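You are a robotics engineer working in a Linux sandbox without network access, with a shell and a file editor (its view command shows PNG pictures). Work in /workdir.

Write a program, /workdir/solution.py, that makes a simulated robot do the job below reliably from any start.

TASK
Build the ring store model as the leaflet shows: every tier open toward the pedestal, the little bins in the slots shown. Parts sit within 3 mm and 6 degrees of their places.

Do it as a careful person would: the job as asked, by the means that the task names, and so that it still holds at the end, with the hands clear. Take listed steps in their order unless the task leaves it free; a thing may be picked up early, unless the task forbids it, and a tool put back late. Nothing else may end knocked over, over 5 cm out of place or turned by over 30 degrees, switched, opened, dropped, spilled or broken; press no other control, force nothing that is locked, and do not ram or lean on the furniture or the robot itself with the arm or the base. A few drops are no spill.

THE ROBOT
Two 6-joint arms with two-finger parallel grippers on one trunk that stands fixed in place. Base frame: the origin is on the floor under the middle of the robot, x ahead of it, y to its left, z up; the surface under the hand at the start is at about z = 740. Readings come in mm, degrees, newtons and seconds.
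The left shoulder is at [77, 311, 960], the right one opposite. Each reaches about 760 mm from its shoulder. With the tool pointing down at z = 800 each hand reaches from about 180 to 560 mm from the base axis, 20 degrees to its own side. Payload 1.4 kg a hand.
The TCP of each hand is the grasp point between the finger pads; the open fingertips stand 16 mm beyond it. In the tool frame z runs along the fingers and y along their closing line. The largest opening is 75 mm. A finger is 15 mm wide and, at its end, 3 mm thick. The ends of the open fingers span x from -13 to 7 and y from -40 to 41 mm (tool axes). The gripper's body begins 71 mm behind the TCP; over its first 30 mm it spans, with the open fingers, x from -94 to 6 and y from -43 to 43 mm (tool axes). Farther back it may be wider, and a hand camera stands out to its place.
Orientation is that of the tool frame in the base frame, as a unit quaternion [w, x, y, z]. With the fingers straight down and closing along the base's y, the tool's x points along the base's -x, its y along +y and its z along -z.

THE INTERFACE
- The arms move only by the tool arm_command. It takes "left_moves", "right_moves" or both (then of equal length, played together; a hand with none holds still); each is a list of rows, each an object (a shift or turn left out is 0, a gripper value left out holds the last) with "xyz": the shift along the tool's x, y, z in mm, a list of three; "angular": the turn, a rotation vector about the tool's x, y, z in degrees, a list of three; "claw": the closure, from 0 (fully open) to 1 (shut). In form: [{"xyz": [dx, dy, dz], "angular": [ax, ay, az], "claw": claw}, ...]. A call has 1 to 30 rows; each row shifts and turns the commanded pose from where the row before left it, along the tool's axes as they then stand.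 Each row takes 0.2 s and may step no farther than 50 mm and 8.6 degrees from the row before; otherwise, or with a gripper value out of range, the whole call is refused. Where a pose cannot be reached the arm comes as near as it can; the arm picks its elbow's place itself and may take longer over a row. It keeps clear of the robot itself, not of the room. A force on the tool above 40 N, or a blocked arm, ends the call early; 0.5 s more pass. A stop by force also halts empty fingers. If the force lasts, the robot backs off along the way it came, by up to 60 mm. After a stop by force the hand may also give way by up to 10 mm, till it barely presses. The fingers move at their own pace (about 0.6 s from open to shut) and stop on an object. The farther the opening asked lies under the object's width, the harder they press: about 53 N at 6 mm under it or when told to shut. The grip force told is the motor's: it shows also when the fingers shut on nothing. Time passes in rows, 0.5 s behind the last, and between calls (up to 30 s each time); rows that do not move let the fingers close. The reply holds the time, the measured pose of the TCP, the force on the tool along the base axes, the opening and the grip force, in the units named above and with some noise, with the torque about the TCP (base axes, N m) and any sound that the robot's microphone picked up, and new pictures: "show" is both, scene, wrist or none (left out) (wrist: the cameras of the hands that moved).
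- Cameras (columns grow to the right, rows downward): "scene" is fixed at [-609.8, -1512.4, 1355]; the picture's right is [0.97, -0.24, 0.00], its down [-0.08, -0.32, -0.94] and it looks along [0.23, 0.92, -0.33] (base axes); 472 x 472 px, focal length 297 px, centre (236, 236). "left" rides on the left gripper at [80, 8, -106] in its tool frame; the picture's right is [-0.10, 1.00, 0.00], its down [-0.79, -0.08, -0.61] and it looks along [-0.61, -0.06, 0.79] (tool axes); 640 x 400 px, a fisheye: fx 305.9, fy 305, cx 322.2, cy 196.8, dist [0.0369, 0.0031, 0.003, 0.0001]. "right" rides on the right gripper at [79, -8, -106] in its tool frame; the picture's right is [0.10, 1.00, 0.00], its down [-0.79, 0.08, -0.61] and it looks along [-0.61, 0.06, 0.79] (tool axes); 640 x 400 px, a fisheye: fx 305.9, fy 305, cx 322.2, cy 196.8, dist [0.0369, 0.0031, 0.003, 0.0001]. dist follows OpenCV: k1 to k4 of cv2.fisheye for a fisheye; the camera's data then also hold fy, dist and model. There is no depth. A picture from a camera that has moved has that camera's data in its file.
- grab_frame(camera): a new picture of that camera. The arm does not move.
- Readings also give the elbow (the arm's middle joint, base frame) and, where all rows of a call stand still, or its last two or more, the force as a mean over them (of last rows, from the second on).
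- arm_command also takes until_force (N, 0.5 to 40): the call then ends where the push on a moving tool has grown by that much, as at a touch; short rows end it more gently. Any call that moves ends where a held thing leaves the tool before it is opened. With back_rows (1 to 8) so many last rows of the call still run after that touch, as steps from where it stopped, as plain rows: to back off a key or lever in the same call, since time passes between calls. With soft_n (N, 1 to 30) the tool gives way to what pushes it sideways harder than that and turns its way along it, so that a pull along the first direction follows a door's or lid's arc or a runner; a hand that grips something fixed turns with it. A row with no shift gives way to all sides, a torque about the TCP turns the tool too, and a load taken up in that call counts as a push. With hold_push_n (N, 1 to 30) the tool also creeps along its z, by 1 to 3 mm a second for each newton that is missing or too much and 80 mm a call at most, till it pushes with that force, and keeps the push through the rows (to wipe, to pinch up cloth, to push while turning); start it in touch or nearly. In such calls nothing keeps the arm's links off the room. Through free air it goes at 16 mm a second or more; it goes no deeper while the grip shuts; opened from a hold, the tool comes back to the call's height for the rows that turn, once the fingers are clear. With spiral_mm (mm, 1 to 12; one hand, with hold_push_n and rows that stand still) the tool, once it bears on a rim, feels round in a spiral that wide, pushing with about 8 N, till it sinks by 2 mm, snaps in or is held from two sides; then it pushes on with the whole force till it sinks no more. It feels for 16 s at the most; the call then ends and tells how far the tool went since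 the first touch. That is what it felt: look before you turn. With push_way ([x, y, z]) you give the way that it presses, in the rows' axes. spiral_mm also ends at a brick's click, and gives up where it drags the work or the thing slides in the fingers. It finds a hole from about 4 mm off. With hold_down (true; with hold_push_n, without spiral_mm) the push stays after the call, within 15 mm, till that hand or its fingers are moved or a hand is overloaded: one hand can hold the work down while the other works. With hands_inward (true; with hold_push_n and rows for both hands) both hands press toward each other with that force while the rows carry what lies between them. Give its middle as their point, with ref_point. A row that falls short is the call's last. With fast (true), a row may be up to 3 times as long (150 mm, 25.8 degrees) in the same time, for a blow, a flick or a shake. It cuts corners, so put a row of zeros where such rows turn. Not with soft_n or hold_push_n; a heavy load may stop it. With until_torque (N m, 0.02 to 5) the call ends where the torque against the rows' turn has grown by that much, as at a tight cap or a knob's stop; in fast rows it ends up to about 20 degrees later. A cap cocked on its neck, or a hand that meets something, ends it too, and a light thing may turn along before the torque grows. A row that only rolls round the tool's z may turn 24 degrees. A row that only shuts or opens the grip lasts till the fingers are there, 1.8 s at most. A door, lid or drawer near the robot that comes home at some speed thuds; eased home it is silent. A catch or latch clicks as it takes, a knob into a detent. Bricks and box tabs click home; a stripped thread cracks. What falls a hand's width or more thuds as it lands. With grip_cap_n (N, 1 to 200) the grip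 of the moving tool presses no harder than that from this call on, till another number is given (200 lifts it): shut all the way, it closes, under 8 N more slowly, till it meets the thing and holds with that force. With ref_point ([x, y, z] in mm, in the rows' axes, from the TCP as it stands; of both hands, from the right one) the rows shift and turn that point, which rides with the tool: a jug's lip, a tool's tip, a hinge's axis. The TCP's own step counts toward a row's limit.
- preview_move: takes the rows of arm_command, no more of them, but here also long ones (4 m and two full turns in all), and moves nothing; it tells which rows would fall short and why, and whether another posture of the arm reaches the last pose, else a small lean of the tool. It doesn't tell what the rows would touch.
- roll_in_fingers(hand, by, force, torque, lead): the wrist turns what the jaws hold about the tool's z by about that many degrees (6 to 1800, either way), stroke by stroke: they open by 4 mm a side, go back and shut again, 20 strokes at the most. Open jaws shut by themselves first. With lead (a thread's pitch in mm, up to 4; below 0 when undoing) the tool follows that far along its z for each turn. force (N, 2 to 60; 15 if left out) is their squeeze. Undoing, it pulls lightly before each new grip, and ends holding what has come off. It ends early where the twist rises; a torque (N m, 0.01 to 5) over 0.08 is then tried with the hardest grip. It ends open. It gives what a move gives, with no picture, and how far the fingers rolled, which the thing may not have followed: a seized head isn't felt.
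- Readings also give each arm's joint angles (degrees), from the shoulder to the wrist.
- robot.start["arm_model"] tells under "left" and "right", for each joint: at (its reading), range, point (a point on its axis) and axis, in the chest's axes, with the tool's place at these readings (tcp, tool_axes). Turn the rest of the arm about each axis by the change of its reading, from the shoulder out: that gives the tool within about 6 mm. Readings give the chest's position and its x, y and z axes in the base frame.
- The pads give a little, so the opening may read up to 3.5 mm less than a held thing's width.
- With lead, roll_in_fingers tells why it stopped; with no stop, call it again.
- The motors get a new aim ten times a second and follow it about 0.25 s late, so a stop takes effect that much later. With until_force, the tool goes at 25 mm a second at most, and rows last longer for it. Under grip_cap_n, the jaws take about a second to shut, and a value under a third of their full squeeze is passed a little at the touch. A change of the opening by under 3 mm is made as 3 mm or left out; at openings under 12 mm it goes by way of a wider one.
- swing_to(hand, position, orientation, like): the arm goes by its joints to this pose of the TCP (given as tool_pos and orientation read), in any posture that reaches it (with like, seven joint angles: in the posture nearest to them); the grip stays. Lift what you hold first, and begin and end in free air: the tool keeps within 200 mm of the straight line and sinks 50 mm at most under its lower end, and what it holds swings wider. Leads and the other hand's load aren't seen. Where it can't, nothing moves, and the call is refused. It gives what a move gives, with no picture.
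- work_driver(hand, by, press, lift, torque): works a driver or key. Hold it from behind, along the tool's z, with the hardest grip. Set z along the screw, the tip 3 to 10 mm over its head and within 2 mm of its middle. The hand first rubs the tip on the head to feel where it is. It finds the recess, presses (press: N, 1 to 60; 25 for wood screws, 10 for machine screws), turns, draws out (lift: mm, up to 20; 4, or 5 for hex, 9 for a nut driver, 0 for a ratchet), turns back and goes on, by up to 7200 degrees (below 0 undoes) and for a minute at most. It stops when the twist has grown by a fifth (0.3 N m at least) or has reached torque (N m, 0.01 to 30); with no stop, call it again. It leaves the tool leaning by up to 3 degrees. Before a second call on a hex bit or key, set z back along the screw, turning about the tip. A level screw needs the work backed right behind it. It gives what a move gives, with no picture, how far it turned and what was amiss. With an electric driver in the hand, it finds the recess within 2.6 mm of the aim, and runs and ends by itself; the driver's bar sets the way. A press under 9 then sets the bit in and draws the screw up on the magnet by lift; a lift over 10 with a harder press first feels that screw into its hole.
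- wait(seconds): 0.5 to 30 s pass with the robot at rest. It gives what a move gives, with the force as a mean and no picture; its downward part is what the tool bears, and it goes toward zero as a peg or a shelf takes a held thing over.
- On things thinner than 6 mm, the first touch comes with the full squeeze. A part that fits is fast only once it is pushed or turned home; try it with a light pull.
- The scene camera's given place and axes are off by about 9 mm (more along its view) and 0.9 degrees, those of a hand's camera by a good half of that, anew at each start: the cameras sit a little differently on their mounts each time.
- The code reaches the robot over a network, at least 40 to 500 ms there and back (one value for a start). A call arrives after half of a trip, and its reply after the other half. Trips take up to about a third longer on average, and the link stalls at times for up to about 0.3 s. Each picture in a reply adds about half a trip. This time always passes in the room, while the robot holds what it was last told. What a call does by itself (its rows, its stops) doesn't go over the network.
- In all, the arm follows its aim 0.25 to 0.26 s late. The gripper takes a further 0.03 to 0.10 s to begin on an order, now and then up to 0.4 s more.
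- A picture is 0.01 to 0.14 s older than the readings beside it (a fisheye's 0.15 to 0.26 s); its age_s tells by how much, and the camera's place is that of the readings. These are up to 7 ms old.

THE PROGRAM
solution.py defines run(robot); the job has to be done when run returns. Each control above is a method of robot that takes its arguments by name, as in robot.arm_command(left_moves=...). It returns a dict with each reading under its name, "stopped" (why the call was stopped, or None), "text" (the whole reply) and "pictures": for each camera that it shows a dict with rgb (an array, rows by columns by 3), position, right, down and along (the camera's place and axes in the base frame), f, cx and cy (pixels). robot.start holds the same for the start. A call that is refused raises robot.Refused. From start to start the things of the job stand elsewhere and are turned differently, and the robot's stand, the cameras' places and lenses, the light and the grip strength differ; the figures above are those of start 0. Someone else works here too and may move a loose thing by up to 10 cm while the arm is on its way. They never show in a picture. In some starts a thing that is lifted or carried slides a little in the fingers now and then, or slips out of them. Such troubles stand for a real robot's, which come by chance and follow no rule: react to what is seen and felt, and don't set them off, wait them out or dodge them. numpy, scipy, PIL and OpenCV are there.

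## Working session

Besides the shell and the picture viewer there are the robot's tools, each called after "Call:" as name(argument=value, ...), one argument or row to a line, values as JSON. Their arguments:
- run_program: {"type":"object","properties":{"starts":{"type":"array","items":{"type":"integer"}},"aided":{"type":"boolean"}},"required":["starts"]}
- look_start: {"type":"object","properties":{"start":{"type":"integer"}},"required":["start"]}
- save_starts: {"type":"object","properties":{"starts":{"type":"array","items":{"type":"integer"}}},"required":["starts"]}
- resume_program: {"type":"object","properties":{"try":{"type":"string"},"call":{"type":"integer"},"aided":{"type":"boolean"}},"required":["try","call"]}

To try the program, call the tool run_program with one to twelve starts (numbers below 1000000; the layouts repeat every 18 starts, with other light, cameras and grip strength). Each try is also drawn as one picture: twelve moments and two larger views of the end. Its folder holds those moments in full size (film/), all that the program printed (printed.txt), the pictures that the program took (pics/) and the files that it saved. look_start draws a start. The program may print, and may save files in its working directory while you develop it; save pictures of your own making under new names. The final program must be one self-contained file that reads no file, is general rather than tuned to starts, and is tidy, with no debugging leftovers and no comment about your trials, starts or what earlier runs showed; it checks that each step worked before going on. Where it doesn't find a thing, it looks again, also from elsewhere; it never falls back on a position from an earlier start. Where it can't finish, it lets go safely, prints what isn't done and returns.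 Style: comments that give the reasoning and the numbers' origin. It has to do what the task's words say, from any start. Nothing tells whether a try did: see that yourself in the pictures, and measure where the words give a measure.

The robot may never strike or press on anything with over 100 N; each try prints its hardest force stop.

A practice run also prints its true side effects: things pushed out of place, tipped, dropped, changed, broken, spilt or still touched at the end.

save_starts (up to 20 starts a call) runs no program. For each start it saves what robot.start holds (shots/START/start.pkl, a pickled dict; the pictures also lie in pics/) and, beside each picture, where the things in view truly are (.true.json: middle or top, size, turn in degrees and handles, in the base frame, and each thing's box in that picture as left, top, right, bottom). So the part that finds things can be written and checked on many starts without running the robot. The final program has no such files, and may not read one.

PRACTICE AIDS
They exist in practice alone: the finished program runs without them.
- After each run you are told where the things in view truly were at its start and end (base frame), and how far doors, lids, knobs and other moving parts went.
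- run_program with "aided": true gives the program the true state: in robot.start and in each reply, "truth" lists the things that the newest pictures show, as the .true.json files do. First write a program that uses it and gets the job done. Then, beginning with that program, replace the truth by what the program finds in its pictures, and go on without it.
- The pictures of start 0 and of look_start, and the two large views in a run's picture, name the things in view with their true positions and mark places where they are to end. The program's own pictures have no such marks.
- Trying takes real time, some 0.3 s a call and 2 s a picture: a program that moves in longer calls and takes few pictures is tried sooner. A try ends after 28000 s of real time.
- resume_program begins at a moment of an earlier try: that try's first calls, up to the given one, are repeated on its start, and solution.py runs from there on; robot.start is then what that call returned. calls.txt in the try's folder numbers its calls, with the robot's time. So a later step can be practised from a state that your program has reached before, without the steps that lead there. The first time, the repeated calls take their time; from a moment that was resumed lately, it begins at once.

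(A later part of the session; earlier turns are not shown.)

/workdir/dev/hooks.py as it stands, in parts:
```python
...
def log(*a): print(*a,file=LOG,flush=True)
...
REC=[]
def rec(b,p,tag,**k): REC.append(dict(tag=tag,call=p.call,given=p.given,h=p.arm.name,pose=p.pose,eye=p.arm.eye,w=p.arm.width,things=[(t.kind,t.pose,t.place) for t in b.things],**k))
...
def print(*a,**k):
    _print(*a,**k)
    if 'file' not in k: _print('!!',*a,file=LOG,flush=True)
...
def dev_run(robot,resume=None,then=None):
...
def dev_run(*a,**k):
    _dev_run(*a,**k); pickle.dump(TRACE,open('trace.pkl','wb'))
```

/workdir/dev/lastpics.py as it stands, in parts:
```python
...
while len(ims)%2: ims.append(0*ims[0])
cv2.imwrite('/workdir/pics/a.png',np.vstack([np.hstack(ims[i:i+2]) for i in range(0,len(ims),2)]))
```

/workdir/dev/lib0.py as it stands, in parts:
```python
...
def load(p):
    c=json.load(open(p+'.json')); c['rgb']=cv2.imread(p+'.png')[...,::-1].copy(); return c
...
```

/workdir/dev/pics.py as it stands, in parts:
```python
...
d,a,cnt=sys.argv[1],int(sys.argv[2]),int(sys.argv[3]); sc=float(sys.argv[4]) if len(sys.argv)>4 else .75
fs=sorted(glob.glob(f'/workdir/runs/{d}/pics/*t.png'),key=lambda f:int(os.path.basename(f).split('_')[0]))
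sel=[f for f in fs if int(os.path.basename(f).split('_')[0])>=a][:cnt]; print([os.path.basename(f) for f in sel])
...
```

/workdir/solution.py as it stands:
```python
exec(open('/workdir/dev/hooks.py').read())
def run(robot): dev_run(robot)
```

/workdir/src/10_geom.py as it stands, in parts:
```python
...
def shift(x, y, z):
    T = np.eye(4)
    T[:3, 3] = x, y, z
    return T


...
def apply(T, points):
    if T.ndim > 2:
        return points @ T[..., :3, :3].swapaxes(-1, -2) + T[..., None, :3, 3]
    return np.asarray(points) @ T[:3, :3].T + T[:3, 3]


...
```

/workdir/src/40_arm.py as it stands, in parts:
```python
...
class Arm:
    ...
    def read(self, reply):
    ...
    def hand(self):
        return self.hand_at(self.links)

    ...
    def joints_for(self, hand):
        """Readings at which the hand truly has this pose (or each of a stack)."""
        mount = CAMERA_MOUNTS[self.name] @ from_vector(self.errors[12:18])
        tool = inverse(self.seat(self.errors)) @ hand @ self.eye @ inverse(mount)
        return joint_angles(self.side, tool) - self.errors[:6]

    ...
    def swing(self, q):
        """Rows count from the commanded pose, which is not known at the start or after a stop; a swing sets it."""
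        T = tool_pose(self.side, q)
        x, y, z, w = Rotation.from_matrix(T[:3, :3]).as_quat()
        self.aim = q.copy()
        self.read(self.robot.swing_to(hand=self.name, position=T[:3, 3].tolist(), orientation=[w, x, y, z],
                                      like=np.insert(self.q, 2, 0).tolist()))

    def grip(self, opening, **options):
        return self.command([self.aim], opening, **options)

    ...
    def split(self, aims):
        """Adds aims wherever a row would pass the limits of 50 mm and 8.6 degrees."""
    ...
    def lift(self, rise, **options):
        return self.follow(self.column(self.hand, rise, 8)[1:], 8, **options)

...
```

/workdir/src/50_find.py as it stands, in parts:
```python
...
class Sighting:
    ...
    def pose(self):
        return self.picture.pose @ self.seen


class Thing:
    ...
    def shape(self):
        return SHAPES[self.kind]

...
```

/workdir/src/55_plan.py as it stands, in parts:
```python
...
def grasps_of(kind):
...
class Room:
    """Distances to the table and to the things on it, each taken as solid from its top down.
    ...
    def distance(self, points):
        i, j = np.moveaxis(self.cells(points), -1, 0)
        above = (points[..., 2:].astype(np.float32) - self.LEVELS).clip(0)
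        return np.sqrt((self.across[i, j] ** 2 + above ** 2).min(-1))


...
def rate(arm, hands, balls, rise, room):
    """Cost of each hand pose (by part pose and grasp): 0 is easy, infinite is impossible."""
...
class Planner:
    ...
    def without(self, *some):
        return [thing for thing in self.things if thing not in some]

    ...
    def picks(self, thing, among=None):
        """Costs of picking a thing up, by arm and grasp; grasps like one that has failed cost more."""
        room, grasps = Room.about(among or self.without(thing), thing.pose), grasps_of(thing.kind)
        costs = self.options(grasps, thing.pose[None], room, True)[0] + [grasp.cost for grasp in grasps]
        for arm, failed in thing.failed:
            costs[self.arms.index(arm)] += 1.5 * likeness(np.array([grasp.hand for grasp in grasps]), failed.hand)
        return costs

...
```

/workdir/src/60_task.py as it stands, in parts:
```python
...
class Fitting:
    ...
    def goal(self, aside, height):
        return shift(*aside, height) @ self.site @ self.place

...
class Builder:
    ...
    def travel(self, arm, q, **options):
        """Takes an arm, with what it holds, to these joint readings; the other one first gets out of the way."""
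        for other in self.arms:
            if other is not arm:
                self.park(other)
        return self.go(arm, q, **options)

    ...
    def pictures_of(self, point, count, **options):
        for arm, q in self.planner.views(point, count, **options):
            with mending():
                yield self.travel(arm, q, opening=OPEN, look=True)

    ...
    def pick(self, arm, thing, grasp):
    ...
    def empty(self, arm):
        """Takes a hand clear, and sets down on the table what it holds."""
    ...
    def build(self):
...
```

Call:
run_program(
  starts=[90,91,98,100,101,102],
)

```text
start 90: the program ran to its end; ended at 1639 s after 402 calls; force stops 0; side effects: none; picture: runs/055_start90/film.png
truly, at the start (base frame, mm): model base middle [478.0, 46.0, 751.0], turned -88.0 degrees; rack tier middle [290.0, 257.0, 762.0], turned -37.0 degrees; rack tier middle [384.0, 250.0, 762.0], turned 79.0 degrees; rack tier middle [295.0, 474.0, 762.0], turned 49.0 degrees; model bin middle [372.0, -393.0, 755.0], turned 97.0 degrees; model bin middle [334.0, -502.0, 755.0], turned 62.0 degrees; rack tier middle [294.0, 128.0, 762.0], turned -18.0 degrees; rack tier middle [465.0, 392.0, 762.0], turned -52.0 degrees; rack tier middle [331.0, 359.0, 762.0], turned 65.0 degrees; model bin middle [296.0, -402.0, 755.0], turned 144.0 degrees; model bin middle [420.0, -152.0, 755.0], turned -94.0 degrees; rack tier middle [482.0, 266.0, 762.0], turned 157.0 degrees; rack tier middle [683.0, 404.0, 762.0], turned 115.0 degrees; rack tier middle [414.0, 516.0, 762.0], turned 163.0 degrees; model bin middle [310.0, -110.0, 755.0], turned 70.0 degrees; model bin middle [513.0, -181.0, 755.0], turned -66.0 degrees
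truly, at the end (base frame, mm): model base middle [478.0, 46.0, 751.0], turned -88.0 degrees; rack tier middle [519.0, 129.0, 776.0], turned -53.0 degrees; rack tier middle [547.0, 49.0, 815.0], turned -87.0 degrees; rack tier middle [519.0, 129.0, 815.0], turned -53.0 degrees; model bin middle [523.0, -31.0, 772.0], turned 59.0 degrees; model bin middle [334.0, -502.0, 755.0], turned 62.0 degrees; rack tier middle [525.0, -33.0, 776.0], turned -122.0 degrees; rack tier middle [525.0, -33.0, 815.0], turned -122.0 degrees; model bin middle [296.0, -402.0, 755.0], turned 144.0 degrees; rack tier middle [451.0, 210.0, 774.0], turned -177.0 degrees; rack tier middle [683.0, 404.0, 762.0], turned 115.0 degrees; rack tier middle [414.0, 516.0, 762.0], turned 163.0 degrees; model bin middle [517.0, 127.0, 772.0], turned 128.0 degrees; model bin middle [513.0, -181.0, 755.0], turned -66.0 degrees; model bin middle [523.0, -32.0, 811.0], turned 58.0 degrees; curved tie beam middle [567.0, 346.0, 749.0], turned -91.0 degrees
Setback: the left arm fell short: stopped in row 6 (left hand): the held thing left the tool; the commanded pose is now the measured one.
Setback: the tier has slipped out of the fingers.
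EXC Failed('a tier is nowhere to be found on the table')
calls 402 MB 374 real 944 missing ['tier 3 of the left tower', 'tier 3 of the middle tower', 'tier 3 of the right tower']

start 91: the program ran to its end; ended at 1698 s after 568 calls; force stops 0; side effects: none; picture: runs/055_start91/film.png
truly, at the start (base frame, mm): model base middle [495.0, -10.0, 751.0], turned -90.0 degrees; rack tier middle [337.0, 191.0, 762.0], turned 126.0 degrees; rack tier middle [328.0, 293.0, 762.0], turned -73.0 degrees; rack tier middle [381.0, 390.0, 762.0], turned 175.0 degrees; model bin middle [342.0, -428.0, 755.0], turned -167.0 degrees; model bin middle [677.0, -359.0, 755.0], turned 154.0 degrees; rack tier middle [430.0, 229.0, 762.0], turned -109.0 degrees; rack tier middle [711.0, 269.0, 762.0], turned 176.0 degrees; rack tier middle [469.0, 470.0, 762.0], turned -178.0 degrees; model bin middle [395.0, -265.0, 755.0], turned 47.0 degrees; model bin middle [378.0, -361.0, 755.0], turned -99.0 degrees; rack tier middle [526.0, 237.0, 762.0], turned 23.0 degrees; rack tier middle [648.0, 455.0, 762.0], turned -17.0 degrees; rack tier middle [485.0, 350.0, 762.0], turned -82.0 degrees; model bin middle [463.0, -343.0, 755.0], turned -20.0 degrees; model bin middle [322.0, 47.0, 755.0], turned 160.0 degrees
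truly, at the end (base frame, mm): model base middle [495.0, -10.0, 751.0], turned -90.0 degrees; rack tier middle [538.0, -91.0, 815.0], turned -125.0 degrees; rack tier middle [564.0, -10.0, 776.0], turned -90.0 degrees; rack tier middle [564.0, -10.0, 815.0], turned -90.0 degrees; model bin middle [535.0, 69.0, 772.0], turned -54.0 degrees; model bin middle [536.0, -88.0, 850.0], turned 56.0 degrees; rack tier middle [538.0, 71.0, 776.0], turned -55.0 degrees; rack tier middle [564.0, -10.0, 854.0], turned -90.0 degrees; rack tier middle [538.0, 71.0, 854.0], turned -55.0 degrees; model bin middle [536.0, -89.0, 772.0], turned 55.0 degrees; model bin middle [536.0, -88.0, 811.0], turned -124.0 degrees; rack tier middle [538.0, 71.0, 815.0], turned -55.0 degrees; rack tier middle [539.0, -91.0, 854.0], turned -125.0 degrees; rack tier middle [538.0, -91.0, 776.0], turned -125.0 degrees; model bin middle [560.0, -9.0, 850.0], turned -89.0 degrees; model bin middle [561.0, -11.0, 811.0], turned -89.0 degrees
calls 568 MB 394 real 991 missing []

start 98: the program ran to its end; ended at 1450 s after 427 calls; force stops 0; side effects: none; picture: runs/055_start98/film.png
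truly, at the start (base frame, mm): model base middle [433.0, 30.0, 751.0], turned -89.0 degrees; rack tier middle [247.0, 243.0, 762.0], turned -87.0 degrees; rack tier middle [238.0, 57.0, 762.0], turned -95.0 degrees; rack tier middle [252.0, 473.0, 762.0], turned 95.0 degrees; model bin middle [444.0, -166.0, 755.0], turned -2.0 degrees; model bin middle [253.0, -192.0, 755.0], turned 1.0 degrees; rack tier middle [349.0, 226.0, 762.0], turned -161.0 degrees; rack tier middle [376.0, 337.0, 762.0], turned 36.0 degrees; rack tier middle [335.0, 435.0, 762.0], turned -105.0 degrees; model bin middle [289.0, -392.0, 755.0], turned 45.0 degrees; model bin middle [363.0, -236.0, 755.0], turned 107.0 degrees; rack tier middle [263.0, 347.0, 762.0], turned 83.0 degrees; rack tier middle [674.0, 263.0, 762.0], turned 71.0 degrees; rack tier middle [432.0, 480.0, 762.0], turned -38.0 degrees; model bin middle [232.0, -40.0, 755.0], turned -107.0 degrees; model bin middle [279.0, -483.0, 755.0], turned -166.0 degrees
truly, at the end (base frame, mm): model base middle [433.0, 30.0, 751.0], turned -89.0 degrees; rack tier middle [477.0, -51.0, 815.0], turned -125.0 degrees; rack tier middle [501.0, 30.0, 854.0], turned -90.0 degrees; rack tier middle [501.0, 30.0, 815.0], turned -90.0 degrees; model bin middle [473.0, -48.0, 772.0], turned -125.0 degrees; model bin middle [471.0, 108.0, 772.0], turned 126.0 degrees; rack tier middle [502.0, 30.0, 776.0], turned -89.0 degrees; rack tier middle [475.0, 111.0, 815.0], turned -54.0 degrees; rack tier middle [477.0, -51.0, 776.0], turned -124.0 degrees; model bin middle [498.0, 31.0, 850.0], turned 91.0 degrees; model bin middle [473.0, -49.0, 811.0], turned 55.0 degrees; rack tier middle [475.0, 111.0, 854.0], turned -54.0 degrees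; rack tier middle [477.0, -51.0, 854.0], turned -125.0 degrees; rack tier middle [475.0, 111.0, 776.0], turned -54.0 degrees; model bin middle [472.0, 108.0, 850.0], turned -54.0 degrees; model bin middle [499.0, 32.0, 811.0], turned -88.0 degrees
calls 427 MB 395 real 868 missing []

start 100: the program ran to its end; ended at 1470 s after 447 calls; force stops 0; side effects: none; picture: runs/055_start100/film.png
truly, at the start (base frame, mm): model base middle [495.0, 10.0, 751.0], turned 175.0 degrees; rack tier middle [532.0, 324.0, 762.0], turned -15.0 degrees; rack tier middle [329.0, 381.0, 762.0], turned -157.0 degrees; rack tier middle [449.0, 425.0, 762.0], turned 12.0 degrees; model bin middle [398.0, -280.0, 755.0], turned 57.0 degrees; model bin middle [401.0, -476.0, 755.0], turned -78.0 degrees; rack tier middle [631.0, 220.0, 762.0], turned 144.0 degrees; rack tier middle [322.0, 531.0, 762.0], turned -79.0 degrees; rack tier middle [432.0, 535.0, 762.0], turned 179.0 degrees; model bin middle [322.0, -155.0, 755.0], turned 85.0 degrees; model bin middle [399.0, -383.0, 755.0], turned -133.0 degrees; rack tier middle [489.0, 206.0, 762.0], turned 160.0 degrees; rack tier middle [394.0, 272.0, 762.0], turned 158.0 degrees; rack tier middle [536.0, 409.0, 762.0], turned -91.0 degrees; model bin middle [607.0, -373.0, 755.0], turned -170.0 degrees; model bin middle [432.0, -179.0, 755.0], turned 57.0 degrees
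truly, at the end (base frame, mm): model base middle [495.0, 10.0, 751.0], turned 175.0 degrees; rack tier middle [410.0, -27.0, 815.0], turned 140.0 degrees; rack tier middle [489.0, -59.0, 776.0], turned 175.0 degrees; rack tier middle [572.0, -40.0, 776.0], turned -149.0 degrees; model bin middle [412.0, -24.0, 811.0], turned 139.0 degrees; model bin middle [489.0, -55.0, 811.0], turned -5.0 degrees; rack tier middle [488.0, -59.0, 854.0], turned 175.0 degrees; rack tier middle [410.0, -27.0, 776.0], turned 140.0 degrees; rack tier middle [571.0, -40.0, 854.0], turned -149.0 degrees; model bin middle [570.0, -38.0, 772.0], turned 31.0 degrees; model bin middle [413.0, -23.0, 850.0], turned -40.0 degrees; rack tier middle [410.0, -27.0, 854.0], turned 140.0 degrees; rack tier middle [488.0, -59.0, 815.0], turned 175.0 degrees; rack tier middle [571.0, -40.0, 815.0], turned -149.0 degrees; model bin middle [570.0, -38.0, 850.0], turned -148.0 degrees; model bin middle [412.0, -23.0, 772.0], turned 140.0 degrees
calls 447 MB 400 real 869 missing []

start 101: the program ran to its end; ended at 1708 s after 577 calls; force stops 0; side effects: none; picture: runs/055_start101/film.png
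truly, at the start (base frame, mm): model base middle [485.0, -112.0, 751.0], turned 80.0 degrees; rack tier middle [406.0, 95.0, 762.0], turned -96.0 degrees; rack tier middle [374.0, 177.0, 762.0], turned -103.0 degrees; rack tier middle [398.0, 262.0, 762.0], turned -102.0 degrees; model bin middle [411.0, -318.0, 755.0], turned -88.0 degrees; model bin middle [474.0, -588.0, 755.0], turned 23.0 degrees; rack tier middle [487.0, 117.0, 762.0], turned -89.0 degrees; rack tier middle [549.0, 261.0, 762.0], turned 97.0 degrees; rack tier middle [610.0, 362.0, 762.0], turned 76.0 degrees; model bin middle [693.0, -270.0, 755.0], turned -37.0 degrees; model bin middle [493.0, -442.0, 755.0], turned 12.0 degrees; rack tier middle [648.0, 98.0, 762.0], turned -78.0 degrees; rack tier middle [565.0, 183.0, 762.0], turned 3.0 degrees; rack tier middle [450.0, 383.0, 762.0], turned 141.0 degrees; model bin middle [665.0, -118.0, 755.0], turned 150.0 degrees; model bin middle [691.0, -402.0, 755.0], turned 108.0 degrees
truly, at the end (base frame, mm): model base middle [485.0, -112.0, 751.0], turned 80.0 degrees; rack tier middle [428.0, -185.0, 776.0], turned 116.0 degrees; rack tier middle [429.0, -185.0, 815.0], turned 116.0 degrees; rack tier middle [417.0, -101.0, 854.0], turned 81.0 degrees; model bin middle [433.0, -184.0, 850.0], turned 115.0 degrees; rack tier middle [455.0, -25.0, 854.0], turned 46.0 degrees; rack tier middle [417.0, -101.0, 815.0], turned 81.0 degrees; rack tier middle [417.0, -101.0, 776.0], turned 81.0 degrees; model bin middle [456.0, -28.0, 850.0], turned -133.0 degrees; rack tier middle [429.0, -185.0, 854.0], turned 116.0 degrees; rack tier middle [455.0, -25.0, 815.0], turned 46.0 degrees; rack tier middle [455.0, -25.0, 776.0], turned 46.0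 degrees; model bin middle [431.0, -183.0, 772.0], turned 115.0 degrees; model bin middle [420.0, -102.0, 850.0], turned 80.0 degrees; model bin middle [421.0, -102.0, 811.0], turned 80.0 degrees; curved tie beam middle [416.0, -101.0, 880.0], turned 81.0 degrees
calls 577 MB 401 real 1011 missing []

start 102: the program ran to its end; ended at 797 s after 154 calls; force stops 0; side effects: none; picture: runs/055_start102/film.png
truly, at the start (base frame, mm): model base middle [471.0, -53.0, 751.0], turned -89.0 degrees; rack tier middle [277.0, 136.0, 762.0], turned -35.0 degrees; rack tier middle [280.0, 261.0, 762.0], turned -128.0 degrees; rack tier middle [277.0, 382.0, 762.0], turned -26.0 degrees; model bin middle [318.0, -350.0, 755.0], turned -1.0 degrees; model bin middle [531.0, -517.0, 755.0], turned 39.0 degrees; rack tier middle [392.0, 142.0, 762.0], turned -100.0 degrees; rack tier middle [392.0, 244.0, 762.0], turned -132.0 degrees; rack tier middle [427.0, 334.0, 762.0], turned -81.0 degrees; model bin middle [277.0, -255.0, 755.0], turned 74.0 degrees; model bin middle [421.0, -251.0, 755.0], turned 50.0 degrees; rack tier middle [479.0, 165.0, 762.0], turned -95.0 degrees; rack tier middle [370.0, 457.0, 762.0], turned 12.0 degrees; rack tier middle [735.0, 240.0, 762.0], turned -105.0 degrees; model bin middle [281.0, -15.0, 755.0], turned -93.0 degrees; model bin middle [446.0, -447.0, 755.0], turned -115.0 degrees
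truly, at the end (base frame, mm): model base middle [471.0, -53.0, 751.0], turned -89.0 degrees; rack tier middle [280.0, 261.0, 762.0], turned -128.0 degrees; rack tier middle [277.0, 382.0, 762.0], turned -26.0 degrees; model bin middle [318.0, -350.0, 755.0], turned -1.0 degrees; model bin middle [531.0, -517.0, 755.0], turned 39.0 degrees; rack tier middle [435.0, 140.0, 769.0], turned 38.0 degrees; rack tier middle [392.0, 244.0, 762.0], turned -132.0 degrees; rack tier middle [427.0, 334.0, 762.0], turned -81.0 degrees; model bin middle [277.0, -255.0, 755.0], turned 74.0 degrees; model bin middle [421.0, -251.0, 755.0], turned 50.0 degrees; rack tier middle [480.0, 166.0, 762.0], turned -96.0 degrees; rack tier middle [370.0, 457.0, 762.0], turned 12.0 degrees; model bin middle [281.0, -15.0, 755.0], turned -93.0 degrees; model bin middle [446.0, -447.0, 755.0], turned -115.0 degrees; model bin middle [581.0, -287.0, 755.0], turned -56.0 degrees; curved tie beam middle [564.0, 242.0, 749.0], turned -93.0 degrees
Setback: the left arm fell short: stopped in row 19 (left hand): the held thing left the tool; the commanded pose is now the measured one.
Setback: the tier has slipped out of the fingers.
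EXC Failed('a tier is nowhere to be found on the table')
calls 154 MB 329 real 506 missing ['tier 1 of the left tower', 'tier 1 of the middle tower', 'bin 1 of the left tower']
```

```bash
cd /workdir; for s in 90 102; do awk '/== call/{b=""} {b=b"\n"$0} END{print b}' runs/055_start$s/log.txt | cut -c1-150 | head -42; done
```

```text
== call 275 real 539 tier [497. 242. 154.] Lw58y90p20 cost 1.5 -> tier 3 of the left tower 
  sight 0.59 moved [ 1.5 -1.3  0.1 -0. ]
  sight 0.55 moved [-0.7  0.   0.1 -0.5]
  grip 0 57.2 15.8
    call 283 ['stopped in row 6 (left hand): the held thing left the tool; the commanded pose is now the measured one']
!! Setback: the left arm fell short: stopped in row 6 (left hand): the held thing left the tool; the commanded pose is now the measured one.
!! Setback: the tier has slipped out of the fingers.
   cand tier [ 477.  204.  740. -100.] 0.12 n4 1s
   cand tier [562. 148. 754.   0.] 0.14 n3 1s
   cand tier on its left [464. 203. 740. -90.] 0.19 n4 1s
   cand tier on its left [522. 157. 754.  86.] 0.20 n3 1s
   cand tier on its right [466. 199. 740. -88.] 0.18 n4 2s
   cand tier on its right [554. 154. 754. -90.] 0.16 n3 1s
   cand tier on its front [ 464.  193.  740. -179.] 0.30 n4 2s
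   cand tier on its front [415. 157. 754.  95.] 0.19 n3 1s
   cand tier on its back [464. 186. 740.  -0.] 0.26 n4 2s
   cand tier on its back [ 463.  171.  754. -178.] 0.13 n3 1s
   cand tier upside down [466. 203. 740.   3.] 0.33 n4 2s
   cand tier upside down [518. 159. 754. 171.] 0.17 n3 1s
   cand tier [463. 190. 740. 179.] 0.15 n4 2s
   cand tier [512. 162. 754. -75.] 0.10 n4 1s
   cand tier on its left [416. 187. 740. -94.] 0.12 n4 1s
   cand tier on its left [520. 154. 754.  81.] 0.08 n4 1s
   cand tier on its right [ 473.  205.  740. -179.] 0.10 n4 1s
   cand tier on its front [ 464.  191.  740. -178.] 0.26 n4 1s
   cand tier on its back [465. 187. 740.  -1.] 0.15 n4 1s
   cand tier on its back [513. 148. 754.  92.] 0.09 n4 1s
   cand tier upside down [463. 195. 740.   1.] 0.21 n4 2s
   cand tier upside down [416. 163. 754.   1.] 0.12 n4 1s
   cand tier [ 464.  198.  740. -178.] 0.24 n2 1s
   cand tier on its left [518. 161. 754.  78.] 0.14 n1 0s
   cand tier on its right [466. 186. 740. -91.] 0.19 n1 0s
   cand tier on its right [417. 160. 754. -92.] 0.19 n1 0s
   cand tier on its front [475. 211. 740.   1.] 0.20 n2 0s
   cand tier on its front [416. 160. 754.  84.] 0.20 n1 0s
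   cand tier on its back [465. 186. 740. 180.] 0.23 n1 1s
   cand tier on its back [457. 163. 754.   7.] 0.14 n1 0s
   cand tier upside down [ 466.  198.  740. -179.] 0.29 n2 1s
   cand tier upside down [ 423.  166.  754. -179.] 0.25 n1 0s
   cand tier [466. 199. 740.   1.] 0.21 n4 1s
   cand tier [512. 164. 754. -76.] 0.13 n4 1s

== call 45 real 152 tier [ 398.  138. -100.] Lw58y90p35 cost 0.4 -> tier 1 of the left tower 
  sight 0.61 moved [ 0.2  3.   0.1 -0.3]
  sight 0.55 moved [-0.1 -0.2 -0.8  0.2]
  grip 0 56.7 18.2
    call 53 ['stopped in row 19 (left hand): the held thing left the tool; the commanded pose is now the measured one']
!! Setback: the left arm fell short: stopped in row 19 (left hand): the held thing left the tool; the commanded pose is now the measured one.
!! Setback: the tier has slipped out of the fingers.
   cand tier [ 444.  121.  740. -144.] 0.17 n4 2s
   cand tier [447.  64. 754.   2.] 0.15 n4 2s
   cand tier on its left [ 435.  133.  740. -142.] 0.46 n4 1s
   cand tier on its left [422.  56. 754.   1.] 0.15 n4 1s
   cand tier on its right [ 431.  134.  740. -141.] 0.24 n4 1s
   cand tier on its right [508.  33. 754. -56.] 0.16 n4 1s
   cand tier on its front [427. 113. 740. 127.] 0.14 n4 1s
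   cand tier on its front [514.  28. 754. -60.] 0.15 n4 1s
   cand tier on its back [ 436.  123.  740. -146.] 0.23 n4 2s
   cand tier on its back [520.  36. 754. 126.] 0.17 n4 2s
   cand tier upside down [425. 134. 740.  39.] 0.22 n4 2s
   cand tier upside down [ 511.   37.  754. -153.] 0.19 n4 2s
   cand tier [547. -33. 754.   1.] 0.19 n1 1s
   cand tier on its left [ 433.  136.  740. -143.] 0.41 n2 1s
   cand tier on its left [421.  61. 754.  -1.] 0.14 n2 1s
   cand tier on its right [ 430.  134.  740. -143.] 0.25 n2 1s
   cand tier on its right [454.  67. 754. -89.] 0.11 n2 0s
   cand tier on its front [534. -66. 754.  -5.] 0.20 n1 1s
   cand tier on its back [427. 146. 740. -55.] 0.20 n2 1s
   cand tier on its back [ 497.   29.  754. -145.] 0.23 n2 1s
   cand tier upside down [426. 141. 740.  38.] 0.23 n2 1s
   cand tier upside down [467.  58. 754. -89.] 0.24 n2 0s
   cand tier [ 516.   -0.  754. -146.] 0.19 n1 1s
   cand tier on its right [527. -46. 754.  -1.] 0.18 n2 1s
   cand tier on its front [533. -66. 754. 178.] 0.18 n2 1s
   cand tier on its back [527. -67. 754. -86.] 0.12 n2 1s
   cand tier upside down [ 415.    1.  754. -180.] 0.27 n1 1s
   cand tier [412.   6. 754. 177.] 0.15 n4 2s
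   cand tier on its left [416.   1. 754. -96.] 0.12 n4 1s
   cand tier on its front [ 411.    3.  754. -178.] 0.09 n4 1s
   cand tier upside down [415.   2. 754. 180.] 0.17 n4 1s
   cand tier on its left [493. 123. 740.  -3.] 0.20 n1 0s
   cand tier on its left [519.  -4. 754.  90.] 0.12 n2 0s
   cand tier on its front [805. 140. 740.  86.] 0.25 n1 0s
```

```bash
cd /workdir && cat > dev/near.py <<'EOF'
# crops of a run's pictures about a point: near.py RUN FROMPIC COUNT x y z
import glob,cv2,numpy as np,os,sys,json
d,a,cnt=sys.argv[1],int(sys.argv[2]),int(sys.argv[3]); P=np.array(list(map(float,sys.argv[4:7])))
fs=sorted(glob.glob(f'/workdir/runs/{d}/pics/*t.png'),key=lambda f:int(os.path.basename(f).split('_')[0])); ims=[]
for f in fs:
    n=int(os.path.basename(f).split('_')[0])
    if n<a or len(ims)>=cnt: continue
    j=json.load(open(f[:-4]+'.json')); v=np.array([j['right'],j['down'],j['along']])@(P-j['position']); r=np.hypot(*v[:2]); t=np.arctan2(r,v[2])
    u=np.array([j['cx'],j['cy']])+j['f']*t*v[:2]/r
    if not(20<u[0]<620 and 20<u[1]<380): continue
    s=305*130/np.linalg.norm(v); im=cv2.getRectSubPix(cv2.imread(f),(int(s),int(s)),tuple(u))
    im=cv2.resize(im[::-1,::-1],(400,400),interpolation=cv2.INTER_CUBIC); cv2.putText(im,str(n),(5,20),0,.7,(0,0,255),2); ims.append(im)
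while len(ims)%4: ims.append(ims[0]*0)
cv2.imwrite(sys.argv[7] if len(sys.argv)>7 else '/workdir/pics/a.png',np.vstack([np.hstack(ims[i:i+4]) for i in range(0,len(ims),4)]))
EOF
ls runs/055_start90/pics/*.png | sed 's/.*\///' | sort -n | awk -F_ '$1>305 && $1<345' | tr '\n' ' '; echo; ls runs/055_start102/pics/*.png | sed 's/.*\///' | sort -n | awk -F_ '$1>50 && $1<85' | tr '\n' ' '
python dev/near.py 055_start90 326 4 451 210 770 /tmp/a1.png; python dev/near.py 055_start102 62 4 435 140 765 /tmp/a2.png; python -c "
import cv2,numpy as np; cv2.imwrite('pics/a.png',np.vstack([cv2.imread('/tmp/a1.png'),cv2.imread('/tmp/a2.png')]))"
```

```text
307_right.png 308_right.png 313_right.png 316_right.png 319_right.png 320_right.png 321_right.png 324_right.png 326_left.png 329_left.png 338_left.png 340_left.png 341_left.png 342_left.png 343_left.png 
054_right.png 059_right.png 060_right.png 063_right.png 066_left.png 070_left.png 080_left.png 081_left.png 083_left.png 
```

View /workdir/pics/a.png

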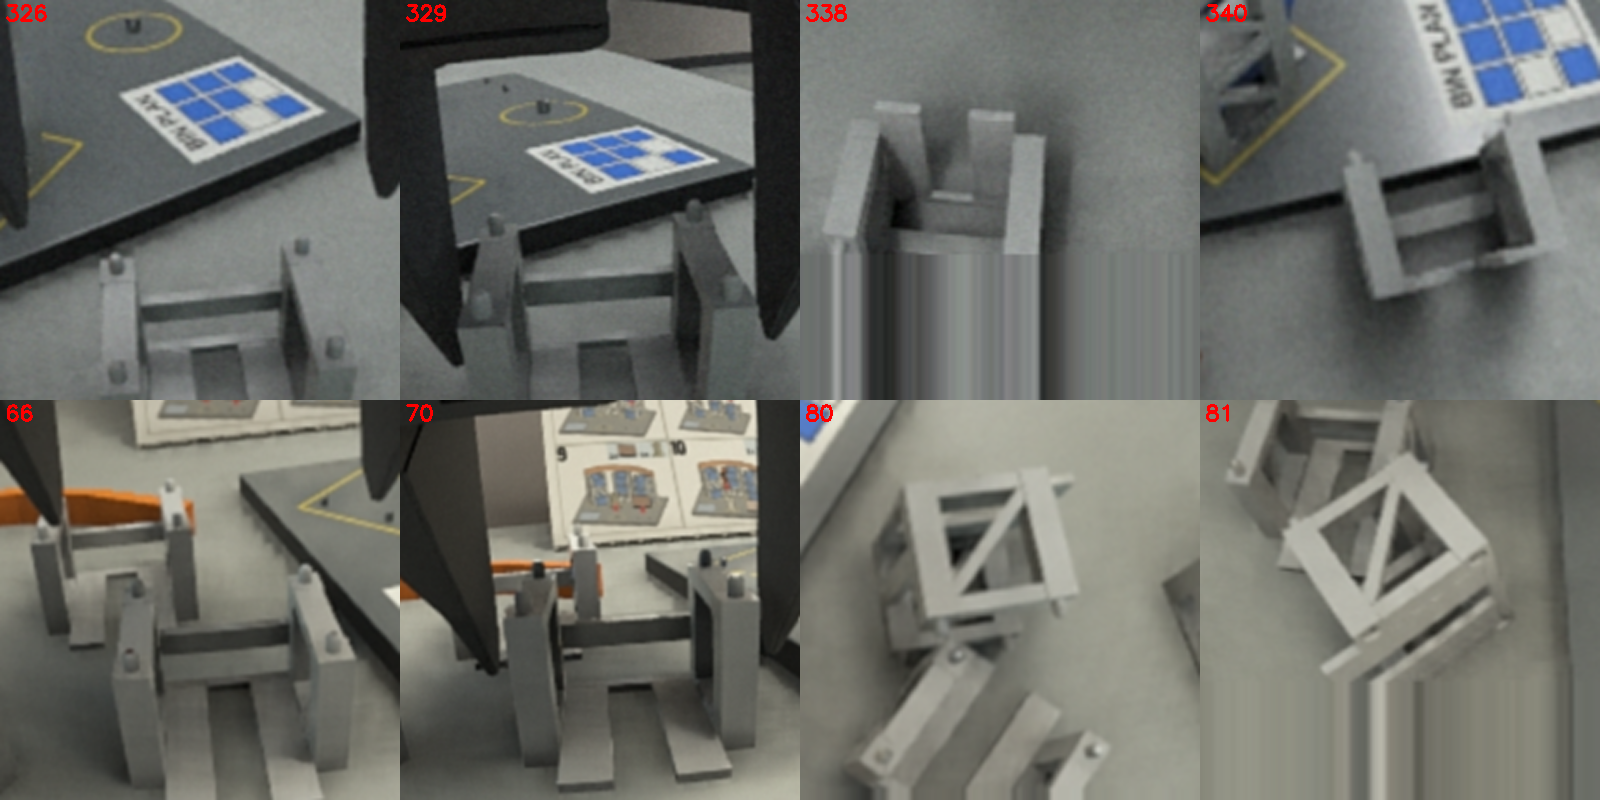

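```bash
cd /workdir && grep -h "held thing left" runs/0*/printed.txt | grep -o "row [0-9]*" | sort | uniq -c | sort -k3 -n | tr '\n' ';'
cat > dev/drop.py <<'EOF'
exec(open('/workdir/dev/hooks.py').read())
def drops(b):
    rng=np.random.default_rng(int(abs(b.base.pose[0,3])*1000))
    steps=b.steps; n=int(rng.choice([0,1,3])); b.steps=steps[:n]; b.build(); b.steps=steps
    done=[]; used=[]
    for i in range(40):
        if len(done)>=9: break
        loose=[t for t in b.things if t.loose and t not in used and all(np.linalg.norm(t.pose[:2,3]-d[:2])>130 for d in done)]
        if not loose: break
        w=np.array([{'tier':2,'bin':1.3}.get(t.kind,1.) for t in loose]); t=loose[rng.choice(len(loose),p=w/w.sum())]
        costs=b.planner.picks(t)+[3*(not np.allclose(g.hand,g.pick) or g.aim>0) for g in grasps_of(t.kind)]
        if costs.min()>2.5: continue
        a,g=np.unravel_index(costs.argmin(),costs.shape); arm,g=b.arms[a],grasps_of(t.kind)[g]; goal=None
        for k in range(60):
            u=rng.random(); others=[o for o in b.things if o.loose and o is not t]
            if u<.4:
                e=rng.uniform(-1,1,2); j=rng.integers(2); e[j]=np.sign(e[j]); P=apply(b.base.pose,[*(e*[140,110]+rng.normal(0,6,2)),0]); what='edge'
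            elif u<.85:
                o=others[rng.integers(len(others))]; P=o.pose[:3,3]+[*rng.uniform(-32,32,2),o.shape.high[2]]; what='on '+o.kind
            else:
                P=apply(b.base.pose,[*rng.uniform(-1,1,2)*[120,90],0]); what='plate'
            if any(np.linalg.norm(P[:2]-d[:2])<140 for d in done): continue
            poses=shift(*P+rng.uniform(35,80)*UP)@rot(2,rng.permutation(360)[:24])@rot(0,rng.normal(0,12))
            c=rate(arm,poses[:,None]@inverse(g.hand)[None]@g.hand@g.hand,g.balls[None],20,Room(b.planner.without(t)))[:,0]
            if c.min()<1 and Room(b.planner.without(t)).distance(apply(poses[c.argmin()],t.shape.points)).min()>12: goal=poses[c.argmin()]; break
        if goal is None: continue
        try:
            b.pick(arm,t,g); b.travel(arm,arm.joints_for(goal@inverse(arm.held)))
        except Setback as e:
            log('setback',e); b.empty(arm); used.append(t); continue
        arm.grip(min(g.entry+12,75)); arm.load=None; b.things.remove(t)
        try: arm.lift(50)
        except Setback: pass
        P=np.r_[goal[:2,3],TABLE_Z]; truths=[]
        def views(P,*a,**k):
            for p in b.pictures_of(P,*a,**k):
                rec(b,p,'drop',n=len(done),part=t.kind,near=P,what=what,truth=p.arm.reply.get('truth'))
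        views(P,4,distance=190)
        T=[x for x in REC[-1]['truth'] or [] if t.kind.replace('figure','arm') in x['name'] and all(np.linalg.norm(np.array(x['middle'][:2])-apply(o.pose,o.shape.centre)[:2])>9 for o in b.things if o.kind==t.kind)]
        if T: P=np.r_[min(T,key=lambda x:np.linalg.norm(np.array(x['middle'][:2])-P[:2]))['middle'][:2],TABLE_Z]
        views(P,3,distance=145,pitch=30)
        log('DROP',len(done),t.kind,what,goal[:3,3].round(),P,[x['middle'] for x in T]); done.append(P)
def run(robot): dev_run(robot,then=drops)
EOF
python - <<'EOF'
import json,glob
f=glob.glob('/workdir/shots/0/**/*.true.json',recursive=True)[0]; print(f); print(json.dumps(json.load(open(f)))[:600])
EOF
cp dev/drop.py solution.py
```

```text
      1 row 1;      5 row 4;      9 row 5;      8 row 6;      1 row 7;      2 row 8;      2 row 9;      1 row 10;      1 row 12;      1 row 13;      2 row 19;      1 row 26;/workdir/shots/0/pics/000_scene.true.json
{"time_s": 0.0, "things": [{"name": "model base", "centre": [478.0, 46.0, 751.0], "size": [280.0, 220.0, 22.0], "yaw": -88.0, "tilt": 0, "foot_top_z": [740.0, 762.0], "box": [320, 229, 376, 247]}, {"name": "rack tier", "centre": [290.0, 257.0, 762.0], "size": [58.0, 56.0, 44.0], "yaw": -37.0, "tilt": 0, "foot_top_z": [740.0, 784.0]}, {"name": "rack tier", "centre": [384.0, 250.0, 762.0], "size": [58.0, 56.0, 44.0], "yaw": 79.0, "tilt": 0, "foot_top_z": [740.0, 784.0]}, {"name": "rack tier", "centre": [295.0, 474.0, 762.0], "size": [58.0, 56.0, 44.0], "yaw": 49.0, "tilt": 0, "foot_top_z": [740.
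```

```bash
cd /workdir && sed -i "s/'middle'/'centre'/g; s/poses\[:,None\]@inverse(g.hand)\[None\]@g.hand@g.hand/poses[:,None]@g.hand[None]/; s/truth=p.arm.reply.get('truth'))/truth=(lambda x:x['things'] if isinstance(x,dict) else x)(p.arm.reply.get('truth')))/; s/\[x\['centre'\] for x in T\]/[(x['centre'],x['tilt']) for x in T]/" dev/drop.py && grep -rn "truth" dev/*.py | grep -v drop.py | head -5; cp dev/drop.py solution.py
```

```text
dev/dev.py:7:def truth(s):
dev/ends.py:6:    B=[T for k,T in truth(s) if k=='base'][0]; things=[Thing('base',B)]; out=[]
dev/lastfirst.py:8:    T=r.get('truth')
dev/resurvey.py:19:    b,P=survey_of(d); tr=[T for k,T in truth(int(d.split('start')[1])) if k=='tier']
dev/tfind.py:4:    arms,P,base,m=calibrated(s); TR=truth(s); print('==',s); known=[base]; line=''
```

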